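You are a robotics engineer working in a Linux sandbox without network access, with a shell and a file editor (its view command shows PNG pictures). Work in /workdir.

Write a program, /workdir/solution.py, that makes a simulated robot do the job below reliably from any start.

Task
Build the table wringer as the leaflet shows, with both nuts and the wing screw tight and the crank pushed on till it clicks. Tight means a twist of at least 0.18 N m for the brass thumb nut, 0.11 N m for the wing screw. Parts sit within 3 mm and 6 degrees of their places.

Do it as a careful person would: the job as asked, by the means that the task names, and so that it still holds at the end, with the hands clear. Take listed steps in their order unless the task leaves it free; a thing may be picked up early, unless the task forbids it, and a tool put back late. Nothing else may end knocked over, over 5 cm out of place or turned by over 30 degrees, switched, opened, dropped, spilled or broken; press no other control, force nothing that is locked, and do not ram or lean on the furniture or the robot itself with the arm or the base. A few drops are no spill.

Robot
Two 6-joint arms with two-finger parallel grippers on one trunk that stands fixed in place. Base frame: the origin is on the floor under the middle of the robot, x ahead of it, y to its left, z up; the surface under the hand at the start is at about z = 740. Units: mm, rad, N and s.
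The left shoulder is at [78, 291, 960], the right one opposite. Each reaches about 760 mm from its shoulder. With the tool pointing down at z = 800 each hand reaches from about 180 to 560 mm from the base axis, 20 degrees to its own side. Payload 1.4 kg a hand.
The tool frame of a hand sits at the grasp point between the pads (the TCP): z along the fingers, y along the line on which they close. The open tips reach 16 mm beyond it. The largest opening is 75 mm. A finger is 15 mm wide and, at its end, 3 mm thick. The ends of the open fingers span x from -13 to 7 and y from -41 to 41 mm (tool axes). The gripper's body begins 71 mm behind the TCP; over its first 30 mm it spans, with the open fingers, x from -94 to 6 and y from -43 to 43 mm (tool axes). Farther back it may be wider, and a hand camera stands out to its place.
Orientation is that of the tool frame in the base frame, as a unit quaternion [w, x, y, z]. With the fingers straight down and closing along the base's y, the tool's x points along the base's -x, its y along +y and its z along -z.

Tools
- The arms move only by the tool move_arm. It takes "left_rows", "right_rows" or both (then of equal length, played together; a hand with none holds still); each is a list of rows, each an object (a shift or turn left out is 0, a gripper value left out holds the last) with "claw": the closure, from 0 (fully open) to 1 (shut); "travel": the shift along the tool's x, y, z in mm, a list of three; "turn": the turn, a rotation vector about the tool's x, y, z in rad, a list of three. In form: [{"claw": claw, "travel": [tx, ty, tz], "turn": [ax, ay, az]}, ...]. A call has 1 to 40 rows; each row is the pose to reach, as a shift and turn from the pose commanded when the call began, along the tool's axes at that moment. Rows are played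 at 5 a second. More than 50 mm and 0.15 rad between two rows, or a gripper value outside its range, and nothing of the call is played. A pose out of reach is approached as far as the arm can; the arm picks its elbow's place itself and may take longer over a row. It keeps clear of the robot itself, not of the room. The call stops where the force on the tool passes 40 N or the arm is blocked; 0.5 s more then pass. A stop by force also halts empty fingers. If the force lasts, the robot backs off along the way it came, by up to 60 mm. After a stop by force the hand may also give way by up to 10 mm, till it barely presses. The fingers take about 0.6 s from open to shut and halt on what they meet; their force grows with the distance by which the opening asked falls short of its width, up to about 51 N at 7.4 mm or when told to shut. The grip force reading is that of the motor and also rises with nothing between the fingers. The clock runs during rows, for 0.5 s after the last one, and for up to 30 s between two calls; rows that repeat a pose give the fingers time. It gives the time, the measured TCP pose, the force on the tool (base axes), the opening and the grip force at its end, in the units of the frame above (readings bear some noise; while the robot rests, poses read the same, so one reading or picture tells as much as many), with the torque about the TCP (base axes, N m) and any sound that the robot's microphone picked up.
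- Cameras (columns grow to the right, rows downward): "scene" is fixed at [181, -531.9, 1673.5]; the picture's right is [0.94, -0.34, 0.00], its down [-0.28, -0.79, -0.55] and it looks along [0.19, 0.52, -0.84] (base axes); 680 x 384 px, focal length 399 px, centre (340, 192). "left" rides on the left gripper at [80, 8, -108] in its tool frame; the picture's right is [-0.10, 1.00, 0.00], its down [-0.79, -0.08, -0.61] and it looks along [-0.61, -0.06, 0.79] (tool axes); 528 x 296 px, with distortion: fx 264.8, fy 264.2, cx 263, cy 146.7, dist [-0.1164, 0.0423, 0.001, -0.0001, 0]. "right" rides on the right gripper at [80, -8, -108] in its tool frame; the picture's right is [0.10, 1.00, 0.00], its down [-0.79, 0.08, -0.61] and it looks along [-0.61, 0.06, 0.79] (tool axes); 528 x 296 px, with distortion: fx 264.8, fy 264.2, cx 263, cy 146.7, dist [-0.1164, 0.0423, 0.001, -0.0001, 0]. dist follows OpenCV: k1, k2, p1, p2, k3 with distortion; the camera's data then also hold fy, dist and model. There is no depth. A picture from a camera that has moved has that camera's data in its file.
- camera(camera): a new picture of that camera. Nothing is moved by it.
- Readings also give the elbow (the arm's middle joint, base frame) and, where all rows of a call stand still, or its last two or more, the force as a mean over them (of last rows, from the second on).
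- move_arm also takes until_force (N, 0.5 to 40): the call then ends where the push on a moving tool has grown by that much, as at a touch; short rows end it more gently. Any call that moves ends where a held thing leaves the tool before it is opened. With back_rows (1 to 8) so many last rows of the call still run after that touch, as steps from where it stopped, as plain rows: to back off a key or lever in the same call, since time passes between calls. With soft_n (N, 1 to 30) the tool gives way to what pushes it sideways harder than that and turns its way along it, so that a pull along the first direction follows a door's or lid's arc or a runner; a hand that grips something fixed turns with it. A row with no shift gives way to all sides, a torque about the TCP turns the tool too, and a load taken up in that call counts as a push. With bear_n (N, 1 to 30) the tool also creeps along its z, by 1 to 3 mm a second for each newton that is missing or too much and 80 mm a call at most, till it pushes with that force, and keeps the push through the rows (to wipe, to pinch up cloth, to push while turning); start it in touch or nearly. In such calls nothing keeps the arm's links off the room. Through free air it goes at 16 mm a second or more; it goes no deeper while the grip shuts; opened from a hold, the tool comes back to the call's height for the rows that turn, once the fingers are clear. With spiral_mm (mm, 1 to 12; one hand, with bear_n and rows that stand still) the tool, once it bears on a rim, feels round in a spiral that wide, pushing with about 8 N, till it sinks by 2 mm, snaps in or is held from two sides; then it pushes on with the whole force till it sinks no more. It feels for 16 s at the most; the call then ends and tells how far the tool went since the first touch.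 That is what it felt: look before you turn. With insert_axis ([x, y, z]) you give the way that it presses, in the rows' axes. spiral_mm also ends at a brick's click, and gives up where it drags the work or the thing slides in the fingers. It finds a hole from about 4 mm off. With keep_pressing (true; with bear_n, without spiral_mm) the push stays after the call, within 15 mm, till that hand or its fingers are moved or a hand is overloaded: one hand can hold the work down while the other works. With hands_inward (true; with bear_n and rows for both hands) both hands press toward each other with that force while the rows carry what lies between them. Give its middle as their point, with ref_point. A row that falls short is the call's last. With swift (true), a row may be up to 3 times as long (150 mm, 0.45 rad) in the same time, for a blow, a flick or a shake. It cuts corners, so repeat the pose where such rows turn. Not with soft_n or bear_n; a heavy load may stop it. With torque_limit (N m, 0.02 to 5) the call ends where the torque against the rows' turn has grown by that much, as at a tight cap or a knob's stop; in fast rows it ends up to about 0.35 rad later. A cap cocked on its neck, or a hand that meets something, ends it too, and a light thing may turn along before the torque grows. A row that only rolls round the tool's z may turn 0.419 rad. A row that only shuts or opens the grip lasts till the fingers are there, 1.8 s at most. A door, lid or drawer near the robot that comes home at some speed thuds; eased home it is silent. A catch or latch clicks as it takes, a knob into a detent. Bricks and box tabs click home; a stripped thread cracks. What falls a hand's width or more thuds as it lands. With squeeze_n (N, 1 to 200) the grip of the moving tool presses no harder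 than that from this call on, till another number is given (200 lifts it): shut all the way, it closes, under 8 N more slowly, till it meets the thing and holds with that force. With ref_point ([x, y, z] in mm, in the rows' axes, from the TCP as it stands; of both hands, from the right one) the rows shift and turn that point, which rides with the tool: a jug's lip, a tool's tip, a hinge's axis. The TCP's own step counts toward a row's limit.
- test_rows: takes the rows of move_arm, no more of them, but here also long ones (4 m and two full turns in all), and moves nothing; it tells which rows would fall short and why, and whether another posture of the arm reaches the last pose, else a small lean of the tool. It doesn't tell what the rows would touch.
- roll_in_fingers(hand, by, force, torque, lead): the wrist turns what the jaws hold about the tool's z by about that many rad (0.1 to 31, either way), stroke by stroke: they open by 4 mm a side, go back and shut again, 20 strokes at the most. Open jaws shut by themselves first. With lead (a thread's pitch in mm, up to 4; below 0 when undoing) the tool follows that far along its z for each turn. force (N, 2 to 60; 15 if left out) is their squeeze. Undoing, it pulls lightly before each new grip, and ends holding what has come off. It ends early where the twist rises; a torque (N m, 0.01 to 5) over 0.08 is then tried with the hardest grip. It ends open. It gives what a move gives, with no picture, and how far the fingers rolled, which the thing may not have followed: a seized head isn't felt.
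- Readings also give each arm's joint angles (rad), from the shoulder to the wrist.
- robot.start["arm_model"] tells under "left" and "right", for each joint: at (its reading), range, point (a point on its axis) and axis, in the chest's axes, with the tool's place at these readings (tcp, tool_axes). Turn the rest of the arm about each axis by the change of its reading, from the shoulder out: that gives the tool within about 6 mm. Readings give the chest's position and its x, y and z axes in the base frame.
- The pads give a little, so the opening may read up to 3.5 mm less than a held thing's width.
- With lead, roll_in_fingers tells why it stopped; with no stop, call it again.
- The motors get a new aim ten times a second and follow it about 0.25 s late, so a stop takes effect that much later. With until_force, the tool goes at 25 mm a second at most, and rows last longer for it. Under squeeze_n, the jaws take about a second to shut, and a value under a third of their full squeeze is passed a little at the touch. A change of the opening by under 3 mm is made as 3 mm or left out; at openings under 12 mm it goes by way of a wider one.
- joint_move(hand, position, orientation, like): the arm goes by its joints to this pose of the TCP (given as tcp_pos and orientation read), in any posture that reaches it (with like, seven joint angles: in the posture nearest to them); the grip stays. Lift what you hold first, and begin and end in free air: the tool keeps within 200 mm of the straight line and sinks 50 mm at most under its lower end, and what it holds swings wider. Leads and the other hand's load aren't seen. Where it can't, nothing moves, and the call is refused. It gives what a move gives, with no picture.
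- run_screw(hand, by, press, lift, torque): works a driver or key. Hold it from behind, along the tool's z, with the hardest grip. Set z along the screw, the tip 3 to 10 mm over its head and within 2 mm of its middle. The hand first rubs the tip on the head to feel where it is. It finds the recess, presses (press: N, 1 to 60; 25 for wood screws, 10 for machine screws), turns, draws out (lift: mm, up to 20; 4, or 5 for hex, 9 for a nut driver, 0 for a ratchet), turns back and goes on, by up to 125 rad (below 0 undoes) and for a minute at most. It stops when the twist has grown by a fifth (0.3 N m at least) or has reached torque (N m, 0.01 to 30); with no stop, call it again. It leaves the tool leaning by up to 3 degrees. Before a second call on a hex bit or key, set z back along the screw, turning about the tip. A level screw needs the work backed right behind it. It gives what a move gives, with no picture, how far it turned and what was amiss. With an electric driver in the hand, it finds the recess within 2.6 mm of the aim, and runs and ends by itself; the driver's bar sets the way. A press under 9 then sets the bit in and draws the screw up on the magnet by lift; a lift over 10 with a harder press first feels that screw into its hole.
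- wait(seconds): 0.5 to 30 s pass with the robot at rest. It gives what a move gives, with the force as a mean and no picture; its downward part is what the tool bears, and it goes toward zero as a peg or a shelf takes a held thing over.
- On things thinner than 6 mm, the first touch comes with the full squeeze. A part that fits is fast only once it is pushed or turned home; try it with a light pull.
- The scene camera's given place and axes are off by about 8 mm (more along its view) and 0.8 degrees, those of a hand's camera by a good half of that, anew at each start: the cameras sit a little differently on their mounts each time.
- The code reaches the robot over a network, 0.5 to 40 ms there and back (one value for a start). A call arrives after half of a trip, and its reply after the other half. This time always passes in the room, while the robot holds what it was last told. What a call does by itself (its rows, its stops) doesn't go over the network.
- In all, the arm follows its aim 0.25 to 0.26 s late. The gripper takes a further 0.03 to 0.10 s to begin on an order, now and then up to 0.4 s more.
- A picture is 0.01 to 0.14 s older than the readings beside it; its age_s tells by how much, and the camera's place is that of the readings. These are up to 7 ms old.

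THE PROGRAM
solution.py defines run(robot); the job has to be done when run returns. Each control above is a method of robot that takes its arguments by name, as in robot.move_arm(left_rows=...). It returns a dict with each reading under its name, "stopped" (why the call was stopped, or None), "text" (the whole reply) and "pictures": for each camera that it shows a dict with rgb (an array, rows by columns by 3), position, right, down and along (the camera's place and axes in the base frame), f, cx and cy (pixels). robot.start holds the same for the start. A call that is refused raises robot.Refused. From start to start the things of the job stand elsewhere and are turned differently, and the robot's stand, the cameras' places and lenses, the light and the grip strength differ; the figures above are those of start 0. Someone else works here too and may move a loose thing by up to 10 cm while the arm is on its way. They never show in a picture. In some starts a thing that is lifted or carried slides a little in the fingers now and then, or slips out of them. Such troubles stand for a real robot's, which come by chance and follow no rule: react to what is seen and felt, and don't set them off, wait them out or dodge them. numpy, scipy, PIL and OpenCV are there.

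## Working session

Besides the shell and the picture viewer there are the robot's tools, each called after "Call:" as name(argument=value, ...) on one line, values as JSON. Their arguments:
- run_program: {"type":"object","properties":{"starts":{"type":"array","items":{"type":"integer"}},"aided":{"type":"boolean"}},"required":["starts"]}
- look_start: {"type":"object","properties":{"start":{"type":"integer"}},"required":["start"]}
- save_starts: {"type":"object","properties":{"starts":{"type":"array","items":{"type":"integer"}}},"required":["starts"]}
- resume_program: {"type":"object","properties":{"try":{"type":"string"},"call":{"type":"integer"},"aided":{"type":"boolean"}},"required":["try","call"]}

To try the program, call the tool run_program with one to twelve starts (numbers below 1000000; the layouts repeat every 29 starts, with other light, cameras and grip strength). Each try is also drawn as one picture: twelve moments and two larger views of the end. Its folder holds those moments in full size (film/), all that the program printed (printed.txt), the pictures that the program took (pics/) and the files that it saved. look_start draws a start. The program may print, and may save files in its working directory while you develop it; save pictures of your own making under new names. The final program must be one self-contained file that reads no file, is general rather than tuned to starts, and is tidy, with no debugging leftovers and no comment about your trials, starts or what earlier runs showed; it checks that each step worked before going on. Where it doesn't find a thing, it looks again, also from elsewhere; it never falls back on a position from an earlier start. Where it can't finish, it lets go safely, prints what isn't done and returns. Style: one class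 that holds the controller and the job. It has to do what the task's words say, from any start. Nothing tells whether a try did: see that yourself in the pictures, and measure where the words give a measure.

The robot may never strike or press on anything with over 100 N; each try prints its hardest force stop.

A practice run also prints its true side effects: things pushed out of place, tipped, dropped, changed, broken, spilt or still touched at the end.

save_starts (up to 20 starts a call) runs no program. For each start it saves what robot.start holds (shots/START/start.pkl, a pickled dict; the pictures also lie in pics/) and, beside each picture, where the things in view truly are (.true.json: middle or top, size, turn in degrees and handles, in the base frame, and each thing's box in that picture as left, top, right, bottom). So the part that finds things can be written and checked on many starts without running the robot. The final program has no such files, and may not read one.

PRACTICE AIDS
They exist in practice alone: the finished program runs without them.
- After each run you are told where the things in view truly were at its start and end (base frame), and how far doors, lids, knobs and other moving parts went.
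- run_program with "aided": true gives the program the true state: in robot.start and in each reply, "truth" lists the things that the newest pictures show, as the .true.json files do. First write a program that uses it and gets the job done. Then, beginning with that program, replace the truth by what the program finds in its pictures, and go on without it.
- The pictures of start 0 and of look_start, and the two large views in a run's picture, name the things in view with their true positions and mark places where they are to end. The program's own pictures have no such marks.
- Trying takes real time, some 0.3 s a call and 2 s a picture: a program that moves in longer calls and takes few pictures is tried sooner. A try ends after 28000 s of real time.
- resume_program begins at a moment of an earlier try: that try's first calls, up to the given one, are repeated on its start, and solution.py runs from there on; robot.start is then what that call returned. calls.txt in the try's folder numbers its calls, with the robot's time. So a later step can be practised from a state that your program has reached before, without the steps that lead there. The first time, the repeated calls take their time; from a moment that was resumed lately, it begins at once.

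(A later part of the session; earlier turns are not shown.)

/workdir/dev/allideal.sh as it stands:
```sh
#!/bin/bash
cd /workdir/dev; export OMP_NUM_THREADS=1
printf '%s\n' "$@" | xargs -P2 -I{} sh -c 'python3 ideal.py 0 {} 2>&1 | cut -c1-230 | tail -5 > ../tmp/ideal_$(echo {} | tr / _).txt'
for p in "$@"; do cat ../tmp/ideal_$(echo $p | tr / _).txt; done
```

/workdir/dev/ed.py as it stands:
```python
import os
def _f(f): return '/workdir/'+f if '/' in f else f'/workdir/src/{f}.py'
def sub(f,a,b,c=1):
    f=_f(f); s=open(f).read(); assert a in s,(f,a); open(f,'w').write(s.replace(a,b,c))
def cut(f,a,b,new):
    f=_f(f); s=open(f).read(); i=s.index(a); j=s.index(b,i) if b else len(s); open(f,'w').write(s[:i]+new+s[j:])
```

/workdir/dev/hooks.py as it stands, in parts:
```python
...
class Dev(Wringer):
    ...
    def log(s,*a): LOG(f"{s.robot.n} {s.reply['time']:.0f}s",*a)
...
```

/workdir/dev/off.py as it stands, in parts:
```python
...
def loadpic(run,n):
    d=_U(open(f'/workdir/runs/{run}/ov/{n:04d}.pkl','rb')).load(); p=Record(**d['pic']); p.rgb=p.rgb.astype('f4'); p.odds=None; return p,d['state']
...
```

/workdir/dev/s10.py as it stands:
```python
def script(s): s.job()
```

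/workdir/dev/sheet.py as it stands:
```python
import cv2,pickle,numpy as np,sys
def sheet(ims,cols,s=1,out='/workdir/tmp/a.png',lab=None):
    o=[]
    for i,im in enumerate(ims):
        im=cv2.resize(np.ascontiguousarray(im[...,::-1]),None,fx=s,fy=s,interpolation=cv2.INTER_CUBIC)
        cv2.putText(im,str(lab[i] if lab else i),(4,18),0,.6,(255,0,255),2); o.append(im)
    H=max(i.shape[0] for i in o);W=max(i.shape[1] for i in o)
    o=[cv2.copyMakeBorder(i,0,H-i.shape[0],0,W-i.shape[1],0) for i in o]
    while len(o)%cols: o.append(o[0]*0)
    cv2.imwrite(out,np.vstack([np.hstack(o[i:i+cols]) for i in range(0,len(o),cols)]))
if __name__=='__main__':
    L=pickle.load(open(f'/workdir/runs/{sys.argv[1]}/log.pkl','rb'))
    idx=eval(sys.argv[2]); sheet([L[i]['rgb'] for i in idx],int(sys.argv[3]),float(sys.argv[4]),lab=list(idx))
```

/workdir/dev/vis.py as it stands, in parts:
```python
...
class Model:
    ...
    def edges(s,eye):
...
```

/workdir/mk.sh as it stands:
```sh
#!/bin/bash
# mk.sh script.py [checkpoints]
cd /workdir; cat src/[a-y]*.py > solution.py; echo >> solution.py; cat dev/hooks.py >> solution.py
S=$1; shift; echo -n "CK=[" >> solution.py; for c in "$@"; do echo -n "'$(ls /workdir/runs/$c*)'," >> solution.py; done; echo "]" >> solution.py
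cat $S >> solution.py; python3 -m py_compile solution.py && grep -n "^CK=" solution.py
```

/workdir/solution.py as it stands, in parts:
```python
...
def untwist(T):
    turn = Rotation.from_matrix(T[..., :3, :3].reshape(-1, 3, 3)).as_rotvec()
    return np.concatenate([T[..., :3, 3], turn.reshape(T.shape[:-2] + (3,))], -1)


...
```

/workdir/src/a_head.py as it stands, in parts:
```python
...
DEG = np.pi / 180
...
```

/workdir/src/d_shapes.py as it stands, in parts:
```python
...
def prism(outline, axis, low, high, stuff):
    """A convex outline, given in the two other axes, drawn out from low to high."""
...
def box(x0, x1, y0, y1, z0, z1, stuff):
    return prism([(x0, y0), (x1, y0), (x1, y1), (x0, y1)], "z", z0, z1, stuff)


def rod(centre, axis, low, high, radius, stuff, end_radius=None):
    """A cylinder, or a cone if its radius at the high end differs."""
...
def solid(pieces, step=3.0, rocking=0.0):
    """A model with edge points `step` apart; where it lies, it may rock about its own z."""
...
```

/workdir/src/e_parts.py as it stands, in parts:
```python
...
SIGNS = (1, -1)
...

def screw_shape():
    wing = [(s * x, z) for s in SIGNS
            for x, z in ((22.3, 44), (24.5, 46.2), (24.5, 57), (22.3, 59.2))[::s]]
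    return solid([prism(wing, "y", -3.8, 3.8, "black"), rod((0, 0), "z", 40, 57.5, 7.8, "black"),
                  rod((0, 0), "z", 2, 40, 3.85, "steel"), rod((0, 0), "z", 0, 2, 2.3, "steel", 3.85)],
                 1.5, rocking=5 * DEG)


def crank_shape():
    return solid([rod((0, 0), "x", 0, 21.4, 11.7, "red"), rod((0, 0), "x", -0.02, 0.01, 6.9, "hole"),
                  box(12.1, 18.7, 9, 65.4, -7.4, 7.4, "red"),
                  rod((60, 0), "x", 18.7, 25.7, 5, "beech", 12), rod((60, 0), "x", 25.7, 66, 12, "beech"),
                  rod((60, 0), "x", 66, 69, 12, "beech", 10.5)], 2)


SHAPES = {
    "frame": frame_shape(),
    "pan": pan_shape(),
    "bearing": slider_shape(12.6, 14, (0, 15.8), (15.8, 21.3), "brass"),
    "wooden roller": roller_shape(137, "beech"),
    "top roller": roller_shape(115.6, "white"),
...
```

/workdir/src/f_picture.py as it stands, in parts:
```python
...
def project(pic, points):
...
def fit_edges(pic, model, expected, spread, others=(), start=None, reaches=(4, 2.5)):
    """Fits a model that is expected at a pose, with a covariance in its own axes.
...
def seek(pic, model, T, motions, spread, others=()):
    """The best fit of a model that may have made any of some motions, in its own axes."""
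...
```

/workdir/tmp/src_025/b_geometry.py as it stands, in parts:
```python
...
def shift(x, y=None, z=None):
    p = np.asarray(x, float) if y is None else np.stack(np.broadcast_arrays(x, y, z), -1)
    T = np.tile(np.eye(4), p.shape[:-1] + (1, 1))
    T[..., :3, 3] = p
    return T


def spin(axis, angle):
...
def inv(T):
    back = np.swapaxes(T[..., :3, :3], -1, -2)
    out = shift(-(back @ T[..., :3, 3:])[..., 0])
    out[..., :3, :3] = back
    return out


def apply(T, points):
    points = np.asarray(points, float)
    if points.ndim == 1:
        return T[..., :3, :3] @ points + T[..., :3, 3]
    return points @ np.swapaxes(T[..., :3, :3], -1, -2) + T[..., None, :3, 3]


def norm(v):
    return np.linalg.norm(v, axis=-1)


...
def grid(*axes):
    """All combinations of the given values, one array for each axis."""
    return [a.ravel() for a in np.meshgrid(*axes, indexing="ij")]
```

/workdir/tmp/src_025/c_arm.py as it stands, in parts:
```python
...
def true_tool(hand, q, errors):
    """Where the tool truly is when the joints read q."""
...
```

```bash
cd /workdir && export OMP_NUM_THREADS=1 && grep -c screw runs/*/log.txt | grep -v ":0"; grep  "screw" runs/*_start58/log.txt runs/036_start7[47]/log.txt runs/036_start80/log.txt | grep -e meas -e load -e GAUGE | sed -e 's/  */ /g' -e 's/runs.//' -e 's/.log.txt//' | cut -c1-130 | head -70
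```

```text
runs/016_start21/log.txt:1
runs/016_start6/log.txt:1
runs/023_start58/log.txt:1
runs/023_start60/log.txt:1
runs/023_start61/log.txt:1
runs/023_start62/log.txt:1
runs/023_start63/log.txt:1
runs/023_start64/log.txt:1
runs/023_start65/log.txt:1
runs/023_start66/log.txt:1
runs/023_start68/log.txt:1
runs/023_start69/log.txt:1
runs/025_start58/log.txt:53
runs/025_start60/log.txt:30
runs/025_start63/log.txt:37
runs/027_start58/log.txt:10
runs/036_start74/log.txt:6
runs/036_start77/log.txt:6
runs/036_start78/log.txt:8
runs/036_start80/log.txt:29
025_start58:767 1374s meas 767 screw share 0.64 n 140 sur 5 BAD [ 1.8 -1.1 2.6] [-0. -3.1 0.1]
025_start58:767 1374s meas 767 screw share 0.65 n 141 sur 3 [ 2.9 -0.5 3.7] [ 0. -4.3 0. ]
025_start58:773 1382s load 773 screw share 0.65 n 100 w 49.6 [ 0.8 0.1 -0.1] [ 0.1 0.8 -0.7]
025_start58:775 1387s load 775 screw share 0.73 n 102 w 49.6 [1.2 0.1 0.4] [ 0. -1.2 -0.1]
025_start58:787 1414s load 787 screw share 0.85 n 102 w 49.1 [1. 0. 0.4] [ 0.3 -1.4 -0.1]
025_start58:798 1432s load 798 screw share 0.73 n 102 w 49.1 [0.8 0.1 0.3] [-0.1 -3.3 -0.4]
025_start58:808 1450s load 808 screw share 0.73 n 102 w 49.0 [ 0.9 -0.1 -0.1] [ 0.1 -3.7 0.2]
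025_start58:822 1481s load 822 screw share 0.53 n 100 w 48.9 [ 0.9 -0.1 -0.1] [ 0.1 -3.7 0.2]
025_start58:827 1487s meas 827 screw share 0.74 n 137 sur 1 [ 2. 0.3 -2.3] [ 0. -1.4 -0.1]
025_start58:830 1490s meas 830 screw share 0.66 n 137 sur 3 [ 1.1 -0.6 2.1] [ 0. -0.5 0. ]
025_start58:837 1499s load 837 screw share 0.73 n 100 w 49.3 [-0.5 0. -0. ] [ 0.1 -0.1 -0.5]
025_start58:839 1504s load 839 screw share 0.84 n 100 w 49.1 [-0.2 -0. -0.1] [ 0. -0.5 -0.1]
025_start58:849 1522s load 849 screw share 0.82 n 101 w 49.1 [-0.5 -0.1 0.1] [ 0.1 -1.2 0.1]
025_start58:858 1539s load 858 screw share 0.86 n 101 w 49.1 [-0.8 -0. 0.1] [-0.1 -2.2 -0.1]
025_start58:866 1554s load 866 screw share 0.81 n 101 w 49.1 [-0.8 0. -0. ] [-0.2 -2.8 -0.1]
025_start58:879 1578s load 879 screw share 0.71 n 100 w 49.1 [-1.2 -0. -0.7] [ 0.1 -0.7 -0.5]
025_start58:884 1584s meas 884 screw share 0.59 n 134 sur 0 [ 0.7 0.3 -1.7] [ 0. -0.1 -0.1]
025_start58:887 1587s meas 887 screw share 0.63 n 134 sur 1 BAD [ 0.7 -0.3 0.4] [ 0. -0. 0.]
025_start58:887 1587s meas 887 screw share 0.64 n 135 sur 3 BAD [4.6 0. 1.2] [ 0. -4.4 -0.1]
025_start58:889 1592s meas 889 screw share 0.73 n 142 sur 1 [0.3 0.8 0. ] [ 0. -0.3 -0.1]
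025_start58:892 1598s meas 892 screw share 0.53 n 137 sur 3 BAD [-0.1 -1. 2.8] [-0.1 -0.9 0.1]
025_start58:892 1598s meas 892 screw share 0.71 n 133 sur 5 [ 3.8 -0.5 5. ] [ 0. -5.2 0. ]
025_start58:898 1607s load 898 screw share 0.70 n 100 w 49.6 [-0.1 0. -0.2] [ 0.1 0.9 -0.3]
025_start58:900 1612s load 900 screw share 0.75 n 101 w 49.6 [0.3 0.1 0.1] [-0.1 -0.5 -0. ]
025_start58:912 1638s load 912 screw share 0.78 n 102 w 49.1 [ 0.6 -0. -0.3] [ 0.1 -2. -0.2]
025_start58:922 1662s load 922 screw share 0.78 n 109 w 49.1 [ 1.2 -0.1 -0.7] [ 0.2 -9.9 -0.1]
025_start58:930 1676s load 930 screw share 0.72 n 110 w 49.1 [ 0.4 0. -0.2] [-0.2 -0.6 -0.1]
025_start58:941 1698s load 941 screw share 0.71 n 110 w 49.1 [ 0.1 -0. -0.3] [0.1 0.5 0.1]
025_start58:946 1704s meas 946 screw share 0.89 n 137 sur 0 [-0.1 0.2 0.1] [ 0. 1.5 -0. ]
025_start58:949 1708s meas 949 screw share 0.82 n 136 sur 2 [ 0.6 0. -2.4] [-0. -0.6 -0. ]
025_start58:955 1715s load 955 screw share 0.99 n 118 w 48.9 [ 0.6 -0.1 0.1] [0.5 0.2 0.2]
025_start58:957 1719s load 957 screw share 0.97 n 118 w 48.9 [ 0.6 -0.1 0.1] [0.4 0.3 0.2]
025_start58:962 1724s meas 962 screw share 0.79 n 136 sur 3 [-3.1 0.3 -2.9] [ 0.1 2.9 -0. ]
025_start58:966 1737s meas 966 screw share 0.59 n 138 sur 1 BAD [-1. -0.6 0.3] [-0.1 1.2 -0. ]
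025_start58:966 1737s meas 966 screw share 0.60 n 139 sur 1 BAD [-1.4 -0.2 1. ] [-0. 1.9 0. ]
027_start58:767 1374s meas 767 screw share 0.91 n 135 sur 4 [-1.3 -1.4 2.3] [-0.1 0.6 -3.9]
027_start58:773 1382s load 773 screw share 0.81 n 101 w 49.4 [ 0.9 0.1 -0.2] [-0.4 -0.3 -0. ]
027_start58:775 1387s load 775 screw share 0.81 n 100 w 49.4 [ 1.1 -0.1 0.4] [-0.9 -0.8 0.6]
027_start58:787 1399s GAUGE 787 screw [ 1. -0.4 10.1] 0.68/98 0.60/101 0.57/105 [ -0.9 1.2 159.1]
027_start58:791 1410s GAUGE 791 screw [-1.6 0.3 12. ] 0.66/111 [ 0.3 -0.2 158.8]
027_start58:817 1472s GAUGE 817 screw [-1. 0. 7.7] 0.65/124 [ 1. 0.1 -165.3]
027_start58:846 1537s GAUGE 846 screw [-0.7 0.4 5.2] 0.82/139 [ -0.2 -1.3 120.7]
036_start74:1001 1672s meas 1001 screw share 0.87 n 141 sur 3 [-0.8 -1.2 1. ] [-0. -0.1 -4.3]
036_start74:1007 1680s load 1007 screw share 0.58 n 105 w 49.3 [ 0. 0. -0.] [0. 0. 0.]
036_start74:1010 1690s load 1010 screw share 0.69 n 106 w 49.3 [-0.4 -0.4 -0.1] [-1.7 0.3 1.9]
036_start74:1014 1694s load 1014 screw share 0.77 n 105 w 49.6 [-0.4 -0.4 -0.1] [-1.3 0.6 1.8]
036_start77:868 1403s meas 868 screw share 0.94 n 140 sur 7 [-1.1 -1.9 3.2] [-0.1 0.4 4.8]
036_start77:874 1411s load 874 screw share 0.70 n 104 w 49.2 [-0.3 -0. 0.1] [ 0.3 -0.4 -0. ]
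036_start77:877 1422s load 877 screw share 0.81 n 104 w 49.2 [-0.1 0. 0.5] [ 0.5 -0.4 -0. ]
036_start77:880 1424s load 880 screw share 0.75 n 104 w 49.2 [-0.1 0.1 0.4] [ 0.7 -0.2 -0.3]
036_start80:929 1530s meas 929 screw share 0.78 n 157 sur 2 [-0.4 -1.8 0.8] [-0.1 -0. -3.8]
036_start80:938 1548s meas 938 screw share 0.84 n 115 sur 0 [-1.7 0.4 0.3] [-0. 0. -0.6]
036_start80:940 1553s meas 940 screw share 0.80 n 140 sur 1 [ 0.2 -0.8 0.6] [-0. 0.3 -0.1]
036_start80:947 1562s load 947 screw share 0.75 n 100 w 49.1 [-0.6 0.4 0.1] [ 2.8 -0.6 -2.5]
036_start80:950 1569s load 950 screw share 0.68 n 87 w 49.1 [-9.1 -0.2 15.7] [-0.1 8.7 -0.1]
036_start80:953 1572s load 953 screw share 0.66 n 87 w 49.1 [-0.2 0. 0.2] [ 0.1 0.2 -0.2]
036_start80:968 1595s load 968 screw share 0.76 n 87 w 49.1 [-0. -0. 0.2] [ 0. -0.5 -0. ]
036_start80:981 1611s GAUGE 981 screw None 0.15/62 0.14/66 0.07/69 [ -0.2 0.1 -125.6]
036_start80:983 1615s GAUGE 983 screw None 0.20/71 0.18/98 0.26/128 [ 0.5 -1. 179.9]
036_start80:986 1622s GAUGE 986 screw None 0.12/107 0.24/113 0.25/117 [ -0.1 1. -179.8]
036_start80:989 1629s GAUGE 989 screw None 0.13/85 0.15/78 0.14/80 [ 0.2 -0.3 -179.8]
036_start80:996 1651s meas 996 screw share 0.87 n 113 sur 1 [ 0. -0.3 0.2] [ 0. 0.2 -4.6]
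036_start80:1000 1664s meas 1000 screw share 0.82 n 166 sur 3 [-0.7 -0.4 2.2] [-0. 0. -5.2]
036_start80:1008 1679s meas 1008 screw share 0.81 n 122 sur 1 [0. 0.4 0.2] [-0. -0. 3.5]
036_start80:1012 1693s meas 1012 screw share 0.94 n 155 sur 1 [ 0.1 -0.6 -0.8] [ 0.1 -0.2 3.2]
036_start80:1018 1700s load 1018 screw share 0.98 n 165 w 49.3 [-0.3 -0.6 1.2] [-3.5 -0.3 0.1]
036_start80:1020 1706s load 1020 screw share 0.95 n 165 w 49.3 [-0.4 -0.7 1.3] [-3.6 -0.3 0.1]
036_start80:1025 1712s meas 1025 screw share 0.67 n 163 sur 1 [ 0.9 -0.5 -0.6] [ 0. -0.3 3.5]
036_start80:1029 1722s meas 1029 screw share 0.92 n 137 sur 3 [ 1.1 -0.6 2.1] [0. 0.2 4.1]
036_start80:1034 1729s load 1034 screw share 0.70 n 100 w 49.5 [-0.1 -0.1 0. ] [-0. -0.4 -0. ]
```

```bash
cd /workdir/dev && export OMP_NUM_THREADS=1 && cat > ../tmp/t2.py <<'EOF'
exec(open('/workdir/dev/off.py').read())
L=[('036_start74',1001,'m'),('036_start77',868,'m'),('036_start80',1012,'m'),('036_start80',1018,'l'),('036_start77',877,'l'),('036_start80',1029,'m'),('027_start58',791,'m'),('027_start58',846,'m')]
ims=[]
for run,n,w in L:
    try: p,st=loadpic(run,n)
    except Exception as e: print(run,n,e); continue
    th=[t for t in st['things'] if t.kind=='screw'][0]; eye=true_tool(p.hand,p.q,st['errors'][p.hand])@st['mount'][p.hand]
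    T=inv(st['mount'][p.hand])@th.held if w=='l' else inv(eye)@th.pose
    c=project(p,apply(T,np.array([[0,0,40.]])))[0].astype(int)
    im=np.pad((255*(p.rgb/255)**.55).astype('u1'),((80,80),(80,80),(0,0)))[c[1]+80-60:c[1]+80+60,c[0]+80-65:c[0]+80+65]
    ims.append(cv2.resize(im,None,fx=3,fy=3,interpolation=cv2.INTER_CUBIC))
ims+=[0*ims[0]]*(8-len(ims))
cv2.imwrite('/workdir/tmp/a.png',np.vstack([np.hstack(ims[:4]),np.hstack(ims[4:])])[...,::-1])
EOF
python3 ../tmp/t2.py; cat ../src/d_shapes.py
```

```text
# ---------------------------------------------------------------------------------------------
# Solid models, made of convex pieces that are drawn out along an axis.

AXES = {"z": np.eye(3), "x": np.array([[0, 0, 1.0], [1, 0, 0], [0, 1, 0]]),
        "y": np.array([[1.0, 0, 0], [0, 0, 1], [0, 1, 0]])}


def prism(outline, axis, low, high, stuff):
    """A convex outline, given in the two other axes, drawn out from low to high."""
    A, (low, high) = AXES[axis], sorted((low, high))
    a, b = (np.c_[outline, np.full(len(outline), end)] @ A.T for end in (low, high))
    N = unit(np.cross(np.roll(a, -1, 0) - a, A[:, 2]))
    N *= np.sign(((a - a.mean(0)) * N).sum(1))[:, None]
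    planes = np.r_[np.c_[N, (N * a).sum(1)], [np.r_[A[:, 2], high], np.r_[-A[:, 2], -low]]]
    lines = np.r_[np.stack([a, np.roll(a, -1, 0)], 1), np.stack([b, np.roll(b, -1, 0)], 1),
                  np.stack([a, b], 1)]
    return Record(planes=planes, lines=lines, round=None, stuff=stuff, corners=np.r_[a, b])


def box(x0, x1, y0, y1, z0, z1, stuff):
    return prism([(x0, y0), (x1, y0), (x1, y1), (x0, y1)], "z", z0, z1, stuff)


def rod(centre, axis, low, high, radius, stuff, end_radius=None):
    """A cylinder, or a cone if its radius at the high end differs."""
    A, r0, r1 = AXES[axis], radius, end_radius or radius
    a, b = A @ (*centre, low), A @ (*centre, high)
    t = np.arange(24) * 15 * DEG
    out = np.c_[np.cos(t), np.sin(t), 0 * t] @ A.T
    N = unit(out + A[:, 2] * (r0 - r1) / (high - low))
    planes = np.r_[np.c_[N, (N * (a + out * r0 * 0.996)).sum(1)],
                   [np.r_[A[:, 2], high], np.r_[-A[:, 2], -low]]]
    return Record(planes=planes, lines=[], round=(a, b, r0, r1, A), stuff=stuff,
                  corners=np.r_[a + out * r0, b + out * r1])


def hole(centre, z, radius):
    return rod(centre, "z", z - 0.01, z + 0.02, radius, "hole")


def along(a, b, step):
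    """Evenly spaced points of a line, and its direction at each."""
    count = int(norm(b - a) / step + 0.43)
    return (a + np.outer((np.arange(count) + 0.5) / max(count, 1), b - a),
            np.tile(unit(b - a), (count, 1)))


def solid(pieces, step=3.0, rocking=0.0):
    """A model with edge points `step` apart; where it lies, it may rock about its own z."""
    edges = [along(a, b, step) for piece in pieces for a, b in piece.lines]
    for a, b, r0, r1, A in (piece.round for piece in pieces if piece.round):
        for centre, r in ((a, r0), (b, r1)):
            count = max(12, int(2 * np.pi * r / step))
            t = (np.arange(count) + 0.3) * 2 * np.pi / count
            edges.append((centre + r * np.c_[np.cos(t), np.sin(t), 0 * t] @ A.T,
                          np.c_[-np.sin(t), np.cos(t), 0 * t] @ A.T))
    middles = np.array([(p.corners.max(0) + p.corners.min(0)) / 2 for p in pieces])
    corners = np.concatenate([p.corners for p in pieces])
    low, high = corners.min(0), corners.max(0)
    return Record(pieces=pieces, step=step, corners=corners, low=low, high=high,
                  middle=(low + high) / 2, radius=norm(high - low) / 2, field=None,
                  slack=np.diag([0] * 5 + [rocking ** 2]),
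                  points=np.concatenate([e[0] for e in edges]),
                  directions=np.concatenate([e[1] for e in edges]),
                  stuffs=np.array([p.stuff for p in pieces] + [""]), middles=middles,
                  radii=np.array([norm(p.corners - m).max() for p, m in zip(pieces, middles)]))


def edge_points(model, eye):
    """Points and directions of all edges, with the outlines of round pieces as seen from eye."""
    edges = [(model.points, model.directions)]
    for a, b, r0, r1, A in (piece.round for piece in model.pieces if piece.round):
        e = (eye - a) @ A
        cosine = (r0 + (r1 - r0) * e[2] / norm(b - a)) / max(np.hypot(e[0], e[1]), 1e-6)
        for side in (1, -1) if abs(cosine) < 1 else ():
            t = np.arctan2(e[1], e[0]) + side * np.arccos(cosine)
            out = A @ (np.cos(t), np.sin(t), 0)
            edges.append(along(a + out * r0, b + out * r1, model.step))
    return np.concatenate([e[0] for e in edges]), np.concatenate([e[1] for e in edges])


def cast(model, eye, rays):
    """For each ray the depth of its first hit (in ray lengths), the stuff and the normal there."""
    depth, first = np.full(len(rays), np.inf), np.full(len(rays), -1)
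    normals = np.zeros((len(rays), 3))
    to = model.middles - eye
    near = (to * to).sum(1) - (unit(rays) @ to.T) ** 2 < model.radii ** 2
    for k in np.flatnonzero(near.any(0)):
        i, planes = np.flatnonzero(near[:, k]), model.pieces[k].planes
        slope = rays[i] @ planes[:, :3].T
        slope[abs(slope) < 1e-9] = 1e-9
        t = (planes[:, 3] - planes[:, :3] @ eye) / slope
        enter = np.where(slope < 0, t, -np.inf)
        t0 = enter.max(1)
        hit = (t0 < np.where(slope > 0, t, np.inf).min(1)) & (t0 > 0) & (t0 < depth[i])
        depth[i[hit]], first[i[hit]] = t0[hit], k
        normals[i[hit]] = planes[enter[hit].argmax(1), :3]
    return depth, model.stuffs[first], normals


FAR = 64.0


def distance(model, points):
    """How far points (in the model's axes) are from it, up to FAR; below 0 inside."""
    cell = 2.5 if model.radius < 200 else 8.0
    origin = model.low - FAR
    if model.field is None:
        size = np.ceil((model.high + FAR - origin) / cell).astype(int) + 1
        model.field = np.full(size, FAR, "f4")
        for piece in model.pieces:
            first = ((piece.corners.min(0) - FAR - origin) / cell).astype(int)
            last = ((piece.corners.max(0) + FAR - origin) / cell).astype(int) + 1
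            window = tuple(slice(a, b) for a, b in zip(first, last))
            cells = [(o + cell * i).astype("f4") for o, i in zip(origin, np.ogrid[window])]
            gaps = [sum(n * c for n, c in zip(plane, cells) if abs(n) > 1e-9) - plane[3]
                    for plane in piece.planes]
            side, end = gaps[0], np.maximum(gaps[-1], gaps[-2])
            for gap in gaps[1:-2]:
                side = np.maximum(side, gap)
            gap = np.where((side > 0) & (end > 0), np.hypot(side, end), np.maximum(side, end))
            model.field[window] = np.minimum(model.field[window], gap)
    return map_coordinates(model.field, ((points - origin) / cell).T, order=1, cval=FAR)
```

View /workdir/tmp/a.png

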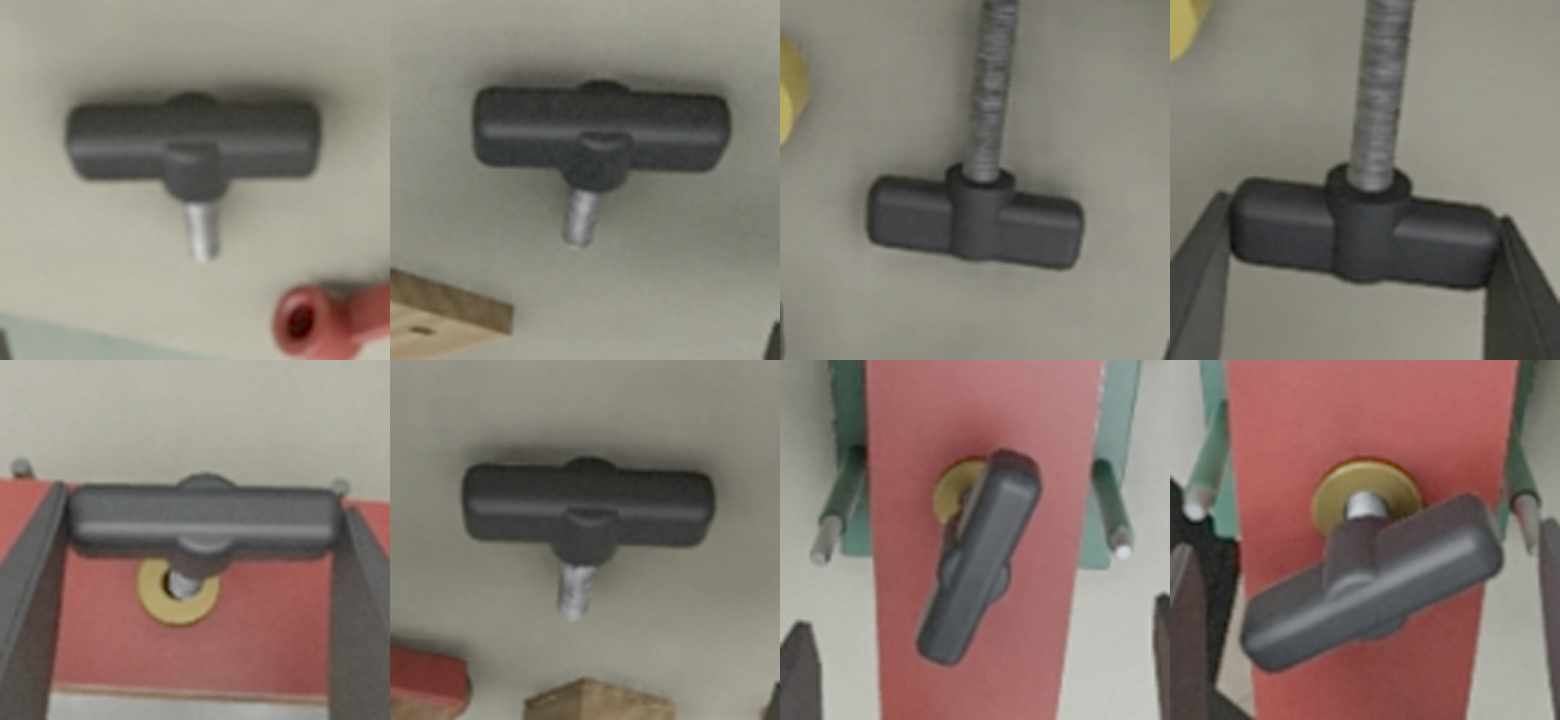

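```bash
cd /workdir/dev && export OMP_NUM_THREADS=1 && grep -n "def edges_in\|def fit_edges\|def seek\|def visible" ../src/f_picture.py && sed -n '/^def visible_edges/,/^def seek/p' ../src/f_picture.py | head -130
```

```text
62:def visible_edges(pic, model, T, others=()):
123:def fit_edges(pic, model, expected, spread, others=(), start=None, reaches=(4, 2.5)):
149:def seek(pic, model, T, motions, spread, others=()):
def visible_edges(pic, model, T, others=()):
    """The edge points that should show, and the normals of the edges in the picture."""
    eye = inv(T)[:3, 3]
    X, D = edge_points(model, eye)
    keep = in_view(pic, apply(T, X))
    X, D = X[keep], D[keep]
    sight, depth = X - eye, apply(T, X)[:, 2]
    length, across = norm(sight), np.cross(D, sight)
    aside = unit(across) * (0.45 * depth / pic.focal[0])[:, None]
    rays = np.r_[sight + aside, sight - aside, sight]
    hit, stuff, normal = cast(model, eye, rays)
    own = np.isfinite(hit)
    for other, T2 in others:
        A = inv(T2) @ T
        hit2, stuff2, _ = cast(other, apply(A, eye), rays @ A[:3, :3].T)
        nearer = hit2 < hit
        hit[nearer], own[nearer] = hit2[nearer], False
        stuff = np.where(nearer, stuff2, stuff)
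    behind = (np.minimum(hit, 50).reshape(3, -1) - 1) * length
    own, stuff, normal = own.reshape(3, -1), stuff.reshape(3, -1), normal.reshape(3, -1, 3)
    slack = 1.5 + depth / 200
    keep = ((behind[2] > -0.6) & (norm(across) > 0.25 * length) & (behind[:2].min(0) > -2 * slack)
            & (own[:2] & (behind[:2] < 3 * slack)).any(0)
            & ((stuff[0] != stuff[1]) | ((normal[0] * normal[1]).sum(1) < 0.85)
               | (abs(behind[0] - behind[1]) > 6 * slack)))
    X, D = X[keep], D[keep]
    pixels = project(pic, apply(T, X))
    tangent = project(pic, apply(T, X + 0.1 * D)) - pixels
    normals = unit(tangent[:, ::-1] * (1, -1))
    normals *= np.sign(((project(pic, apply(T, X + aside[keep])) - pixels) * normals).sum(1))[:, None]
    light = (stuff[:2, keep] == "rim") * 1 - (stuff[:2, keep] == "hole")
    sharp = (stuff[0] != stuff[1])[keep] & ((stuff[:2, keep] != "wall").all(0) | light.any(0))
    plain = 1 + 2 * sharp - 0.7 * (stuff[:2, keep] == "black").all(0)
    return Record(points=X, pixels=pixels, normals=normals, plain=plain, rise=light[0] - light[1],
                  weights=np.minimum(norm(tangent) * model.step * 10 / 3, 1))


def colour_steps(pic, edges, reach):
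    """Offsets along the normals, and sizes, of the three strongest steps in colour."""
    s = np.arange(-reach - 2, reach + 2.01, 0.5)
    line = edges.pixels[:, None] + edges.normals[:, None] * s[:, None]
    tangent = edges.normals[:, None, ::-1] * (1, -1)
    colours = sum(sample(pic.rgb, line + tangent * k) for k in (-1, 0, 1)) / 3
    change = colours[:, 3:] - colours[:, :-3]
    step = norm(change) * (change.sum(-1) * edges.rise[:, None] >= 0)
    step[:, 1:-1] = (step[:, 2:] + 2 * step[:, 1:-1] + step[:, :-2]) / 4
    before, here, after = step[:, :-2], step[:, 1:-1], step[:, 2:]
    size = np.where((here > before) & (here >= after) & (here > 7), here, 0)
    offset = s[4:-1] - 0.75 + 0.25 * (after - before) / np.maximum(2 * here - before - after, 1e-6)
    best = np.argsort(-size, 1)[:, :3]
    return np.take_along_axis(offset, best, 1), np.take_along_axis(size, best, 1)


def edge_jacobian(pic, T, edges):
    """How the edge points move along their normals with a twist in the model's axes."""
    Y = apply(T, edges.points)
    moved = project(pic, Y + 0.05 * T[:3, :3].T[:, None]) - project(pic, Y)
    slope = (moved * edges.normals).sum(-1).T / 0.05
    return np.c_[slope, np.cross(edges.points, slope)]


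def fit_edges(pic, model, expected, spread, others=(), start=None, reaches=(4, 2.5)):
    """Fits a model that is expected at a pose, with a covariance in its own axes.

    Gives the pose, the share of the edges that were found, and the picture's information."""
    T, prior = expected if start is None else start, np.linalg.inv(spread)
    for reach in reaches:
        edges = visible_edges(pic, model, T, others)
        if len(edges.points) < 8:
            return Record(T=T, share=0.0, count=0, info=np.zeros((6, 6)), edges=edges)
        offsets, sizes = colour_steps(pic, edges, reach)
        merit = np.minimum(sizes / 30, 1) * np.sqrt(sizes / np.maximum(sizes[:, :1], 1e-6))
        for width in np.geomspace(0.8 * reach, max(0.25 * reach, 0.6), 5):
            moved = ((project(pic, apply(T, edges.points)) - edges.pixels) * edges.normals).sum(1)
            misses = offsets - moved[:, None]
            weights = merit / (1 + (misses / width) ** 2) ** 2
            best = np.arange(len(moved)), weights.argmax(1)
            miss, weight = misses[best], weights[best] * edges.weights * 0.5 / width ** 2
            J = edge_jacobian(pic, T, edges)
            info = J.T @ (J * weight[:, None])
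            pull = J.T @ (weight * miss) - prior @ untwist(inv(expected) @ T)
            T = T @ twist(np.linalg.solve(info + prior, pull))
    edges.found, edges.miss, edges.weight = (abs(miss) < 1.0) & (weight > 0), miss, weight
    share = np.average(edges.found, weights=edges.weights * edges.plain)
    return Record(T=T, share=share, count=edges.weights.sum(), info=info, edges=edges)


def seek(pic, model, T, motions, spread, others=()):
```

```bash
cd /workdir/dev && export OMP_NUM_THREADS=1 && cat > ../tmp/t3.py <<'EOF'
exec(open('/workdir/dev/off.py').read())
import re
old=SHAPES['screw']
def mk(t,r,e,lo,hi,h,h0,h1,k=1.0):
    P=[box(-e,e,-t+r,t-r,lo+.03,hi-.03,'black'),box(-e,e,-t+.03,t-.03,lo+r,hi-r,'black')]
    P+=[rod((s*(t-r),z),'x',-e+k,e-k,r,'black') for s in SIGNS for z in (lo+r,hi-r)]
    return solid(P+[rod((0, 0), "z", h0, h1, h, "black"),rod((0, 0), "z", 2, h0, 3.85, "steel"), rod((0, 0), "z", 0, 2, 2.3, "steel", 3.85)],1.5, rocking=5 * DEG)
def mo(t,c,e,lo,hi,h,h0,h1):
    wing = [(s * x, z) for s in SIGNS for x, z in ((e-c, lo), (e, lo+c), (e, hi-c), (e-c, hi))[::s]]
    return solid([prism(wing, "y", -t, t, "black"), rod((0, 0), "z", h0, h1, h, "black"),rod((0, 0), "z", 2, h0, 3.85, "steel"), rod((0, 0), "z", 0, 2, 2.3, "steel", 3.85)],1.5, rocking=5 * DEG)
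S=[]
for run in ['036_start74','036_start77','036_start80','027_start58','025_start58','036_start78']:
    L=open(f'/workdir/runs/{run}/log.txt').read()
    for what in ('load','meas','GAUGE'):
      for n in sorted({int(m) for m in re.findall(what+r' (\d+) screw (?:share (?:0.[5-9]|1)|\[)',L)}):
        if run[-2:]=='80' and 949<n<990: continue
        if run[:3]=='025' and n%3: continue
        try: p,st=loadpic(run,n)
        except: continue
        th=[t for t in st['things'] if t.kind=='screw']
        if not th: continue
        th=th[0]; eye=true_tool(p.hand,p.q,st['errors'][p.hand])@st['mount'][p.hand]
        T=inv(st['mount'][p.hand])@th.held if what=='load' else inv(eye)@th.pose
        if norm(T[:3,3])>260: continue
        x,y,z,tu=grid((-3,-1.5,0,1.5,3),(-3,-1.5,0,1.5,3),np.arange(-4,4.1,2),np.arange(-40,41,5)*DEG*(what!='load'))
        sp=np.diag([1,1,1,.001,.001,.003])
        f=seek(p,old,T,shift(x,y,z)@spin('z',tu),sp,())
        if f.share>.5: S.append((what,p,f.T))
print([s[0][0] for s in S])
def score(m,v=0):
    F=[fit_edges(p,m,T,np.diag([1,1,1,.001,.001,.001]),(),None,(4,2.5)) for w,p,T in S]
    if v: print({w:np.round([f.share for f,s in zip(F,S) if s[0]==w],2) for w in ('load','meas','GAUGE')})
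    return np.mean([np.average(np.exp(-f.edges.miss**2/1.2)*(f.edges.weight>0),weights=f.edges.weights*f.edges.plain) for f in F])
print(score(old,1))
for fn,x in ((mk,[5,3,24.5,43.5,59.6,7.8,40,57.5,1.]),(mo,[4.5,2.2,24.5,44,59.2,7.8,40,57.5])):
    x=np.array(x); b=score(fn(*x))
    for st in (.6,.3,.3):
        for i in range(len(x)):
            for d in (st,-st):
                while True:
                    y=x.copy(); y[i]+=d
                    if fn is mk and y[1]>=y[0]-.05: break
                    c=score(fn(*y))
                    if c>b+.001: b,x=c,y
                    else: break
        print(fn.__name__,x,b,flush=True)
    score(fn(*x),1)
EOF
timeout 560 python3 ../tmp/t3.py
```

```text
['l', 'l', 'l', 'm', 'l', 'l', 'l', 'm', 'l', 'l', 'l', 'l', 'l', 'l', 'm', 'm', 'm', 'm', 'm', 'm', 'l', 'l', 'm', 'G', 'G', 'G', 'G', 'l', 'l', 'l', 'l', 'l', 'l', 'l', 'l', 'l', 'l', 'm', 'l', 'l', 'm', 'm', 'm', 'm']
{'load': array([0.62, 0.8 , 0.71, 0.71, 0.82, 0.59, 0.68, 0.98, 0.96, 0.72, 0.7 , 0.78, 0.84, 0.85, 0.8 , 0.64, 0.69, 0.83, 0.69, 0.82, 0.75, 0.88, 0.72, 0.98, 0.95, 0.96]), 'meas': array([0.88, 0.89, 0.77, 0.81, 0.83, 0.94, 0.67, 0.91, 0.84, 0.9 , 0.93, 0.97, 0.95, 0.9 ]), 'GAUGE': array([0.66, 0.66, 0.68, 0.72])}
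0.7233206166866396
mk [ 5.6  3.6 23.9 44.1 59.6  7.8 40.  57.5  1. ] 0.8336187168621169
mk [ 5.6  3.3 23.9 44.1 59.6  7.8 40.3 57.5  1. ] 0.842693579408212
mk [ 5.6  3.3 23.9 44.1 59.6  7.8 40.3 57.5  1. ] 0.842693579408212
{'load': array([0.94, 0.97, 0.87, 0.97, 0.99, 0.84, 0.89, 0.99, 0.96, 0.96, 0.91, 0.98, 1.  , 0.95, 0.88, 0.96, 0.91, 0.98, 0.98, 0.98, 0.94, 0.99, 0.73, 0.98, 0.97, 0.98]), 'meas': array([0.88, 0.92, 0.77, 0.79, 0.8 , 0.95, 0.65, 0.87, 0.92, 0.92, 0.91, 0.95, 0.94, 0.86]), 'GAUGE': array([0.91, 0.69, 0.82, 0.8 ])}
mo [ 4.5  2.8 24.5 44.  59.2  7.8 40.  56.9] 0.7599350769355784
mo [ 4.8  2.8 24.5 44.6 58.9  7.8 40.  57.2] 0.78923994140877
mo [ 4.8  2.8 24.5 44.3 58.9  7.8 40.  57.2] 0.7912891722860637
{'load': array([0.91, 0.94, 0.81, 0.96, 0.88, 0.55, 0.89, 0.88, 0.94, 0.95, 0.93, 0.94, 0.97, 0.91, 0.92, 0.98, 0.82, 0.94, 0.96, 0.98, 0.72, 0.96, 0.45, 0.81, 0.95, 0.96]), 'meas': array([0.66, 0.93, 0.77, 0.7 , 0.81, 0.96, 0.63, 0.89, 0.83, 0.96, 0.91, 0.94, 0.94, 0.89]), 'GAUGE': array([0.77, 0.85, 0.82, 0.77])}
```

```bash
cd /workdir && export OMP_NUM_THREADS=1 && cat > tmp/e2.py <<'EOF'
from ed import *
cut('e_parts','def screw_shape','def crank_shape','''def screw_shape():
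    wing = [box(-23.9, 23.9, -2.3, 2.3, 44.13, 59.57, "black"),
            box(-23.9, 23.9, -5.57, 5.57, 47.4, 56.3, "black")]
    wing += [rod((s * 2.3, z), "x", -22.9, 22.9, 3.3, "black") for s in SIGNS for z in (47.4, 56.3)]
    return solid(wing + [rod((0, 0), "z", 40.3, 57.5, 7.8, "black"), rod((0, 0), "z", 2, 40.3, 3.85, "steel"),
                         rod((0, 0), "z", 0, 2, 2.3, "steel", 3.85)], 1.5, rocking=5 * DEG)


''')
EOF
PYTHONPATH=dev python3 tmp/e2.py && ./mk.sh dev/s10.py && head -12 dev/off.py && time dev/allideal.sh 023_start58/ck*survey 023_start60/ck*survey 2>&1 | tail; cat src/h_find.py
```

```text
2844:CK=[]
"""offline helpers"""
import sys,pickle,glob,time,json; sys.path.insert(0,'/workdir/dev')
exec(''.join(open(f).read() for f in sorted(glob.glob('/workdir/src/[a-y]*.py'))))
from sheet import sheet
np.set_printoptions(suppress=True,precision=2,linewidth=200)
def qpose(r,h):
    w,x,y,z=r[h+'_orientation']; T=shift(r[h+'_tcp_pos']); T[:3,:3]=Rotation.from_quat([x,y,z,w]).as_matrix(); return T
def blank():
    return Wringer(Record(start={k:v for h in HANDS for k,v in ((h+'_tcp_pos',PARKED[h][:3,3]),(h+'_orientation',np.roll(Rotation.from_matrix(PARKED[h][:3,:3]).as_quat(),1)),(h+'_width',75))}))
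def offline(L,fing=None):
    s=blank()
    P=[]
  tug board [ 605. -165.] [ 489. -134.]
1196s cpu82 023_start58 done picks 3 32 swings 5 calls 686 [445. 127.] 27
1087s cpu95 023_start60 done picks 2 27 swings 6 calls 647 [448. 197.] -145
    # -- finding things by their colours and shapes ---------------------------------------------

    def on_level(self, pic, pixels, z):
        """The points at height z that pixels show."""
        eye = self.eye(pic)
        rays = ray(pic, pixels) @ eye[:3, :3].T
        return eye[:3, 3] + rays * (z - eye[2, 3]) / np.minimum(rays[..., 2:], -1e-3)

    def free_pixels(self, pic, but=None):
        """The pixels that neither the hand nor a known thing explains."""
        if pic.odds is None:
            coarse = np.stack(np.meshgrid(*(np.arange(4, n, 8) for n in pic.size)), -1)
            points = self.on_level(pic, coarse, TABLE)
            inside = (abs(points[..., 0] - 470) < 230) & (abs(points[..., 1]) < 560)
            ground = cv2.resize(inside.astype("u1"), tuple(pic.size), interpolation=cv2.INTER_NEAREST)
            pic.odds = colour_odds(pic, (ground > 0) & ~pic.hidden)
        taken = np.zeros(pic.hidden.shape, "u1")
        for model, T in self.occluders(pic, but):
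            if but is None or (model is not SHAPES["cradle"] and norm(apply(T, model.middle)) < norm(
                    apply(inv(self.eye(pic)) @ but.pose, but.model.middle)) + 30):
                image, origin = paint(pic, model, T)
                taken |= cut_out((image >= 0).astype("u1"), -origin, taken.shape)
        return (~pic.hidden & (cv2.dilate(taken, np.ones((3, 3))) == 0)).astype("f4")

    def slide(self, pic, free, kind, poses, window):
        """The best of some poses, moved along the table to where the thing's colours are."""
        model, eye = SHAPES[kind], self.eye(pic)
        matches = [match_colours(pic, free, model, inv(eye) @ pose, window) for pose in poses]
        best = int(np.argmax([m.gain for m in matches]))
        match, middle = matches[best], apply(poses[best], model.middle)
        target = self.on_level(pic, project(pic, apply(match.T, model.middle)), middle[2])
        match.pose = shift(target - middle) @ poses[best]
        return match

    def guesses(self, pic, free, kind, lying, tried):
        """Poses at which a thing of this kind may lie, from the patches of its colour."""
        model, folds, eye = SHAPES[kind], FOLDS.get(kind, 2), self.eye(pic)
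        middle = apply(lying, model.middle)
        stuff = "hole" if kind == "collar" else model.stuffs[0]
        mask = ((pic.odds[stuff] > 0.3) & (free > 0)).astype("u1")
        if kind != "collar":
            mask = cv2.morphologyEx(mask, cv2.MORPH_CLOSE, np.ones((3, 3)))
        _, _, stats, centres = cv2.connectedComponentsWithStats(mask)
        for area, centre in zip(stats[1:, cv2.CC_STAT_AREA], centres[1:]):
            point = self.on_level(pic, centre, TABLE + 0.6 * middle[2])
            if area < 6 or not (110 < point[0] < 900 and abs(point[1]) < 760):
                continue
            place = shift(point[0], point[1], TABLE)
            image, _ = paint(pic, model, inv(eye) @ place @ shift(-middle * (1, 1, 0)) @ lying)
            ratio = area / max((model.stuffs[image] == stuff).sum(), 1)
            if not 0.2 < ratio < (8 if kind == "collar" else 3) or any(
                    norm(point[:2] - old) < 0.35 * model.radius for old in tried):
                continue
            step = np.clip(10 / model.radius, 10 * DEG, 20 * DEG)
            yaws = np.arange(0, 2 * np.pi / folds - 0.01, step) if folds else np.zeros(1)
            scale = pic.focal[0] / norm(point - eye[:3, 3])
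            match = self.slide(pic, free, kind, place @ spin("z", yaws) @ shift(-middle * (1, 1, 0))
                               @ lying, int(0.6 * model.radius * scale) + 3)
            for turns in ((-0.5, 0, 0.5), (-0.25, 0, 0.25)) if folds else ():
                poses = about(apply(match.pose, model.middle), spin("z", np.multiply(turns, step)))
                match = self.slide(pic, free, kind, poses @ match.pose, 6)
            if match.colour > (0 if kind == "collar" else 0.25) and match.sight > 0.3:
                if match.sight > 0.85:
                    tried.append(point[:2])
                yield match.pose

    def judge(self, kind, pose, views):
        """How well a thing at this pose agrees with all pictures, and a bettered pose."""
        model, merits, weights, poses = SHAPES[kind], [], [], []
        for pic, free in views:
            back = inv(self.eye(pic))
            middle = apply(back @ pose, model.middle)
            if middle[2] < 50 or (abs(project(pic, middle) - pic.centre) > pic.centre + 60).any():
                continue
            scale = pic.focal[0] / norm(middle)
            match = self.slide(pic, free, kind, [pose], int(8 * scale) + 2)
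            if match.sight < (0.7 if model.radius < 40 else 0.3):
                continue
            R = pose[:3, :3]
            spread = model.slack.copy()
            spread[:3, :3] += R.T @ np.diag([9, 9, 0.5]) @ R
            spread[3:, 3:] += R.T @ np.diag([3e-5, 3e-5, 0.01]) @ R
            fit = fit_edges(pic, model, back @ match.pose, spread, self.occluders(pic, None),
                            reaches=(2.5,) if model.radius < 40 else (5, 2.5))
            merits.append(fit.share + 0.3 * min(match.colour + 0.6 * (kind == "collar"), 1.3))
            weights.append((scale * match.sight) ** 3)
            turn = yaw_of(inv(back) @ fit.T @ inv(pose))
            centre = apply(inv(back) @ fit.T, model.middle)
            poses.append(shift((centre - apply(pose, model.middle)) * (1, 1, 0))
                         @ about(apply(pose, model.middle), spin("z", turn)) @ pose)
        if not merits:
            return 0, pose
        best = np.argmax(np.multiply(merits, weights))
        return (np.dot(merits, weights) + 0.6 * 0.03) / (sum(weights) + 0.03), poses[best]

    def rests(self, kind):
        """The ways in which a thing that is looked for may lie; the rollers come in their cradle."""
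        rests = [LYING.get(kind, np.eye(4))]
        if kind in SUPPORTS:
            rests.append(shift(0, 0, SUPPORTS[kind][1]) @ rests[0])
        if any(thing.lost for thing in self.all_of(kind)):
            return rests
        return rests[1:] if "roller" in kind else rests[:1]

    def has_place(self, kind, pose, found):
        """Whether a thing can lie at a pose, for all that is known of the other things."""
        middle = apply(pose, SHAPES[kind].middle)
        support, height = SUPPORTS.get(kind, (None, 0))
        for other, T in found + [(t.kind, t.pose) for t in self.things if not (t.hand or t.lost)]:
            if other == support:
                over = distance(SHAPES[other], apply(inv(T), [(*middle[:2], TABLE + 4)]))[0] < 2
                if over != (pose[2, 3] - TABLE - LYING.get(kind, np.eye(4))[2, 3] > height / 2):
                    return False
            elif (distance(SHAPES[other], apply(inv(T), [middle]))[0] < 7
                  or (other == kind and norm(middle - apply(T, SHAPES[kind].middle)) < 25)):
                return False
        return True

    def find(self, wanted, pics, thorough):
        """Looks for things ({kind: number}) in pictures; gives (kind, pose) of those it finds."""
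        views = [(pic, self.free_pixels(pic)) for pic in pics]
        rated = []
        for kind in wanted:
            tried, judged = [], []
            for pose in [pose for view, lying in product(views, self.rests(kind))
                         for pose in self.guesses(*view, kind, lying, [] if thorough else tried)]:
                if not any(self.same(kind, pose, old, 6, 0.15) for old in judged):
                    judged.append(pose)
                    rated.append((*self.judge(kind, pose, views), kind))
        found = []
        for merit, pose, kind in sorted(rated, key=lambda r: -r[0]):
            if (merit > (0.85 if SHAPES[kind].radius < 60 else 0.7) and self.has_place(kind, pose, found)
                    and sum(k == kind for k, _ in found) < wanted[kind]):
                found.append((kind, pose))
        return found

    @staticmethod
    def same(kind, A, B, mm, rad):
        folds = FOLDS.get(kind, 2)
        turn = wrap(yaw_of(A @ inv(B)), 2 * np.pi / folds) if folds else 0
        return norm(A[:3, 3] - B[:3, 3]) < mm and abs(turn) < rad

    def locate(self, pic, thing, least=0.55, insist=False):
        """Measures a thing; where its place in the picture is unsure, its colours lead the way."""
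        expected, H = self.expect(pic, thing)
        middle = apply(expected, thing.model.middle)
        if middle[2] < 30 or not in_view(pic, apply(expected, thing.model.points[::5])).any():
            return Record(good=False, count=0, share=0)
        sigma = np.sqrt(np.trace(H[:3] @ self.cov @ H[:3].T)) * pic.focal[0] / norm(middle)
        start = None
        if sigma > 3:
            free, start = self.free_pixels(pic, thing), expected
            for window in (int(min(2.5 * sigma, 70)), 6):
                start = match_colours(pic, free, thing.model, start, window).T
        fit = self.measure(pic, thing, start, least)
        if not fit.good and fit.count and insist:
            x, y, turn = grid(*[np.arange(-9, 9.1, 1.5)] * 2, np.arange(-6, 6.1, 2) / thing.model.radius)
            motions = inv(thing.pose) @ shift(x, y, 0) @ about(thing.pose[:3, 3], spin("z", turn))
            spread = np.diag([1] * 3 + [1e-4] * 3) + thing.model.slack
            start = seek(pic, thing.model, expected, motions @ thing.pose, spread,
                         self.occluders(pic, thing)).T
            self.loosen(thing, 3, 2 / thing.model.radius)
            fit = self.measure(pic, thing, start, least - 0.13)
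        return fit

real	1m35.614s
user	2m56.349s
sys	0m0.399s
```

```bash
cd /workdir && PYTHONPATH=dev python3 -c "
from ed import *
sub('i_motion','steps = untwist(inv(self.order[hand]) @ np.array(orders[:40]))','steps = untwist(inv(self.order[hand]) @ np.array(orders[:40])).round(6)')
" && ./mk.sh dev/s10.py && python3 -m pyflakes solution.py 2>/dev/null | head
```

```text
2844:CK=[]
```

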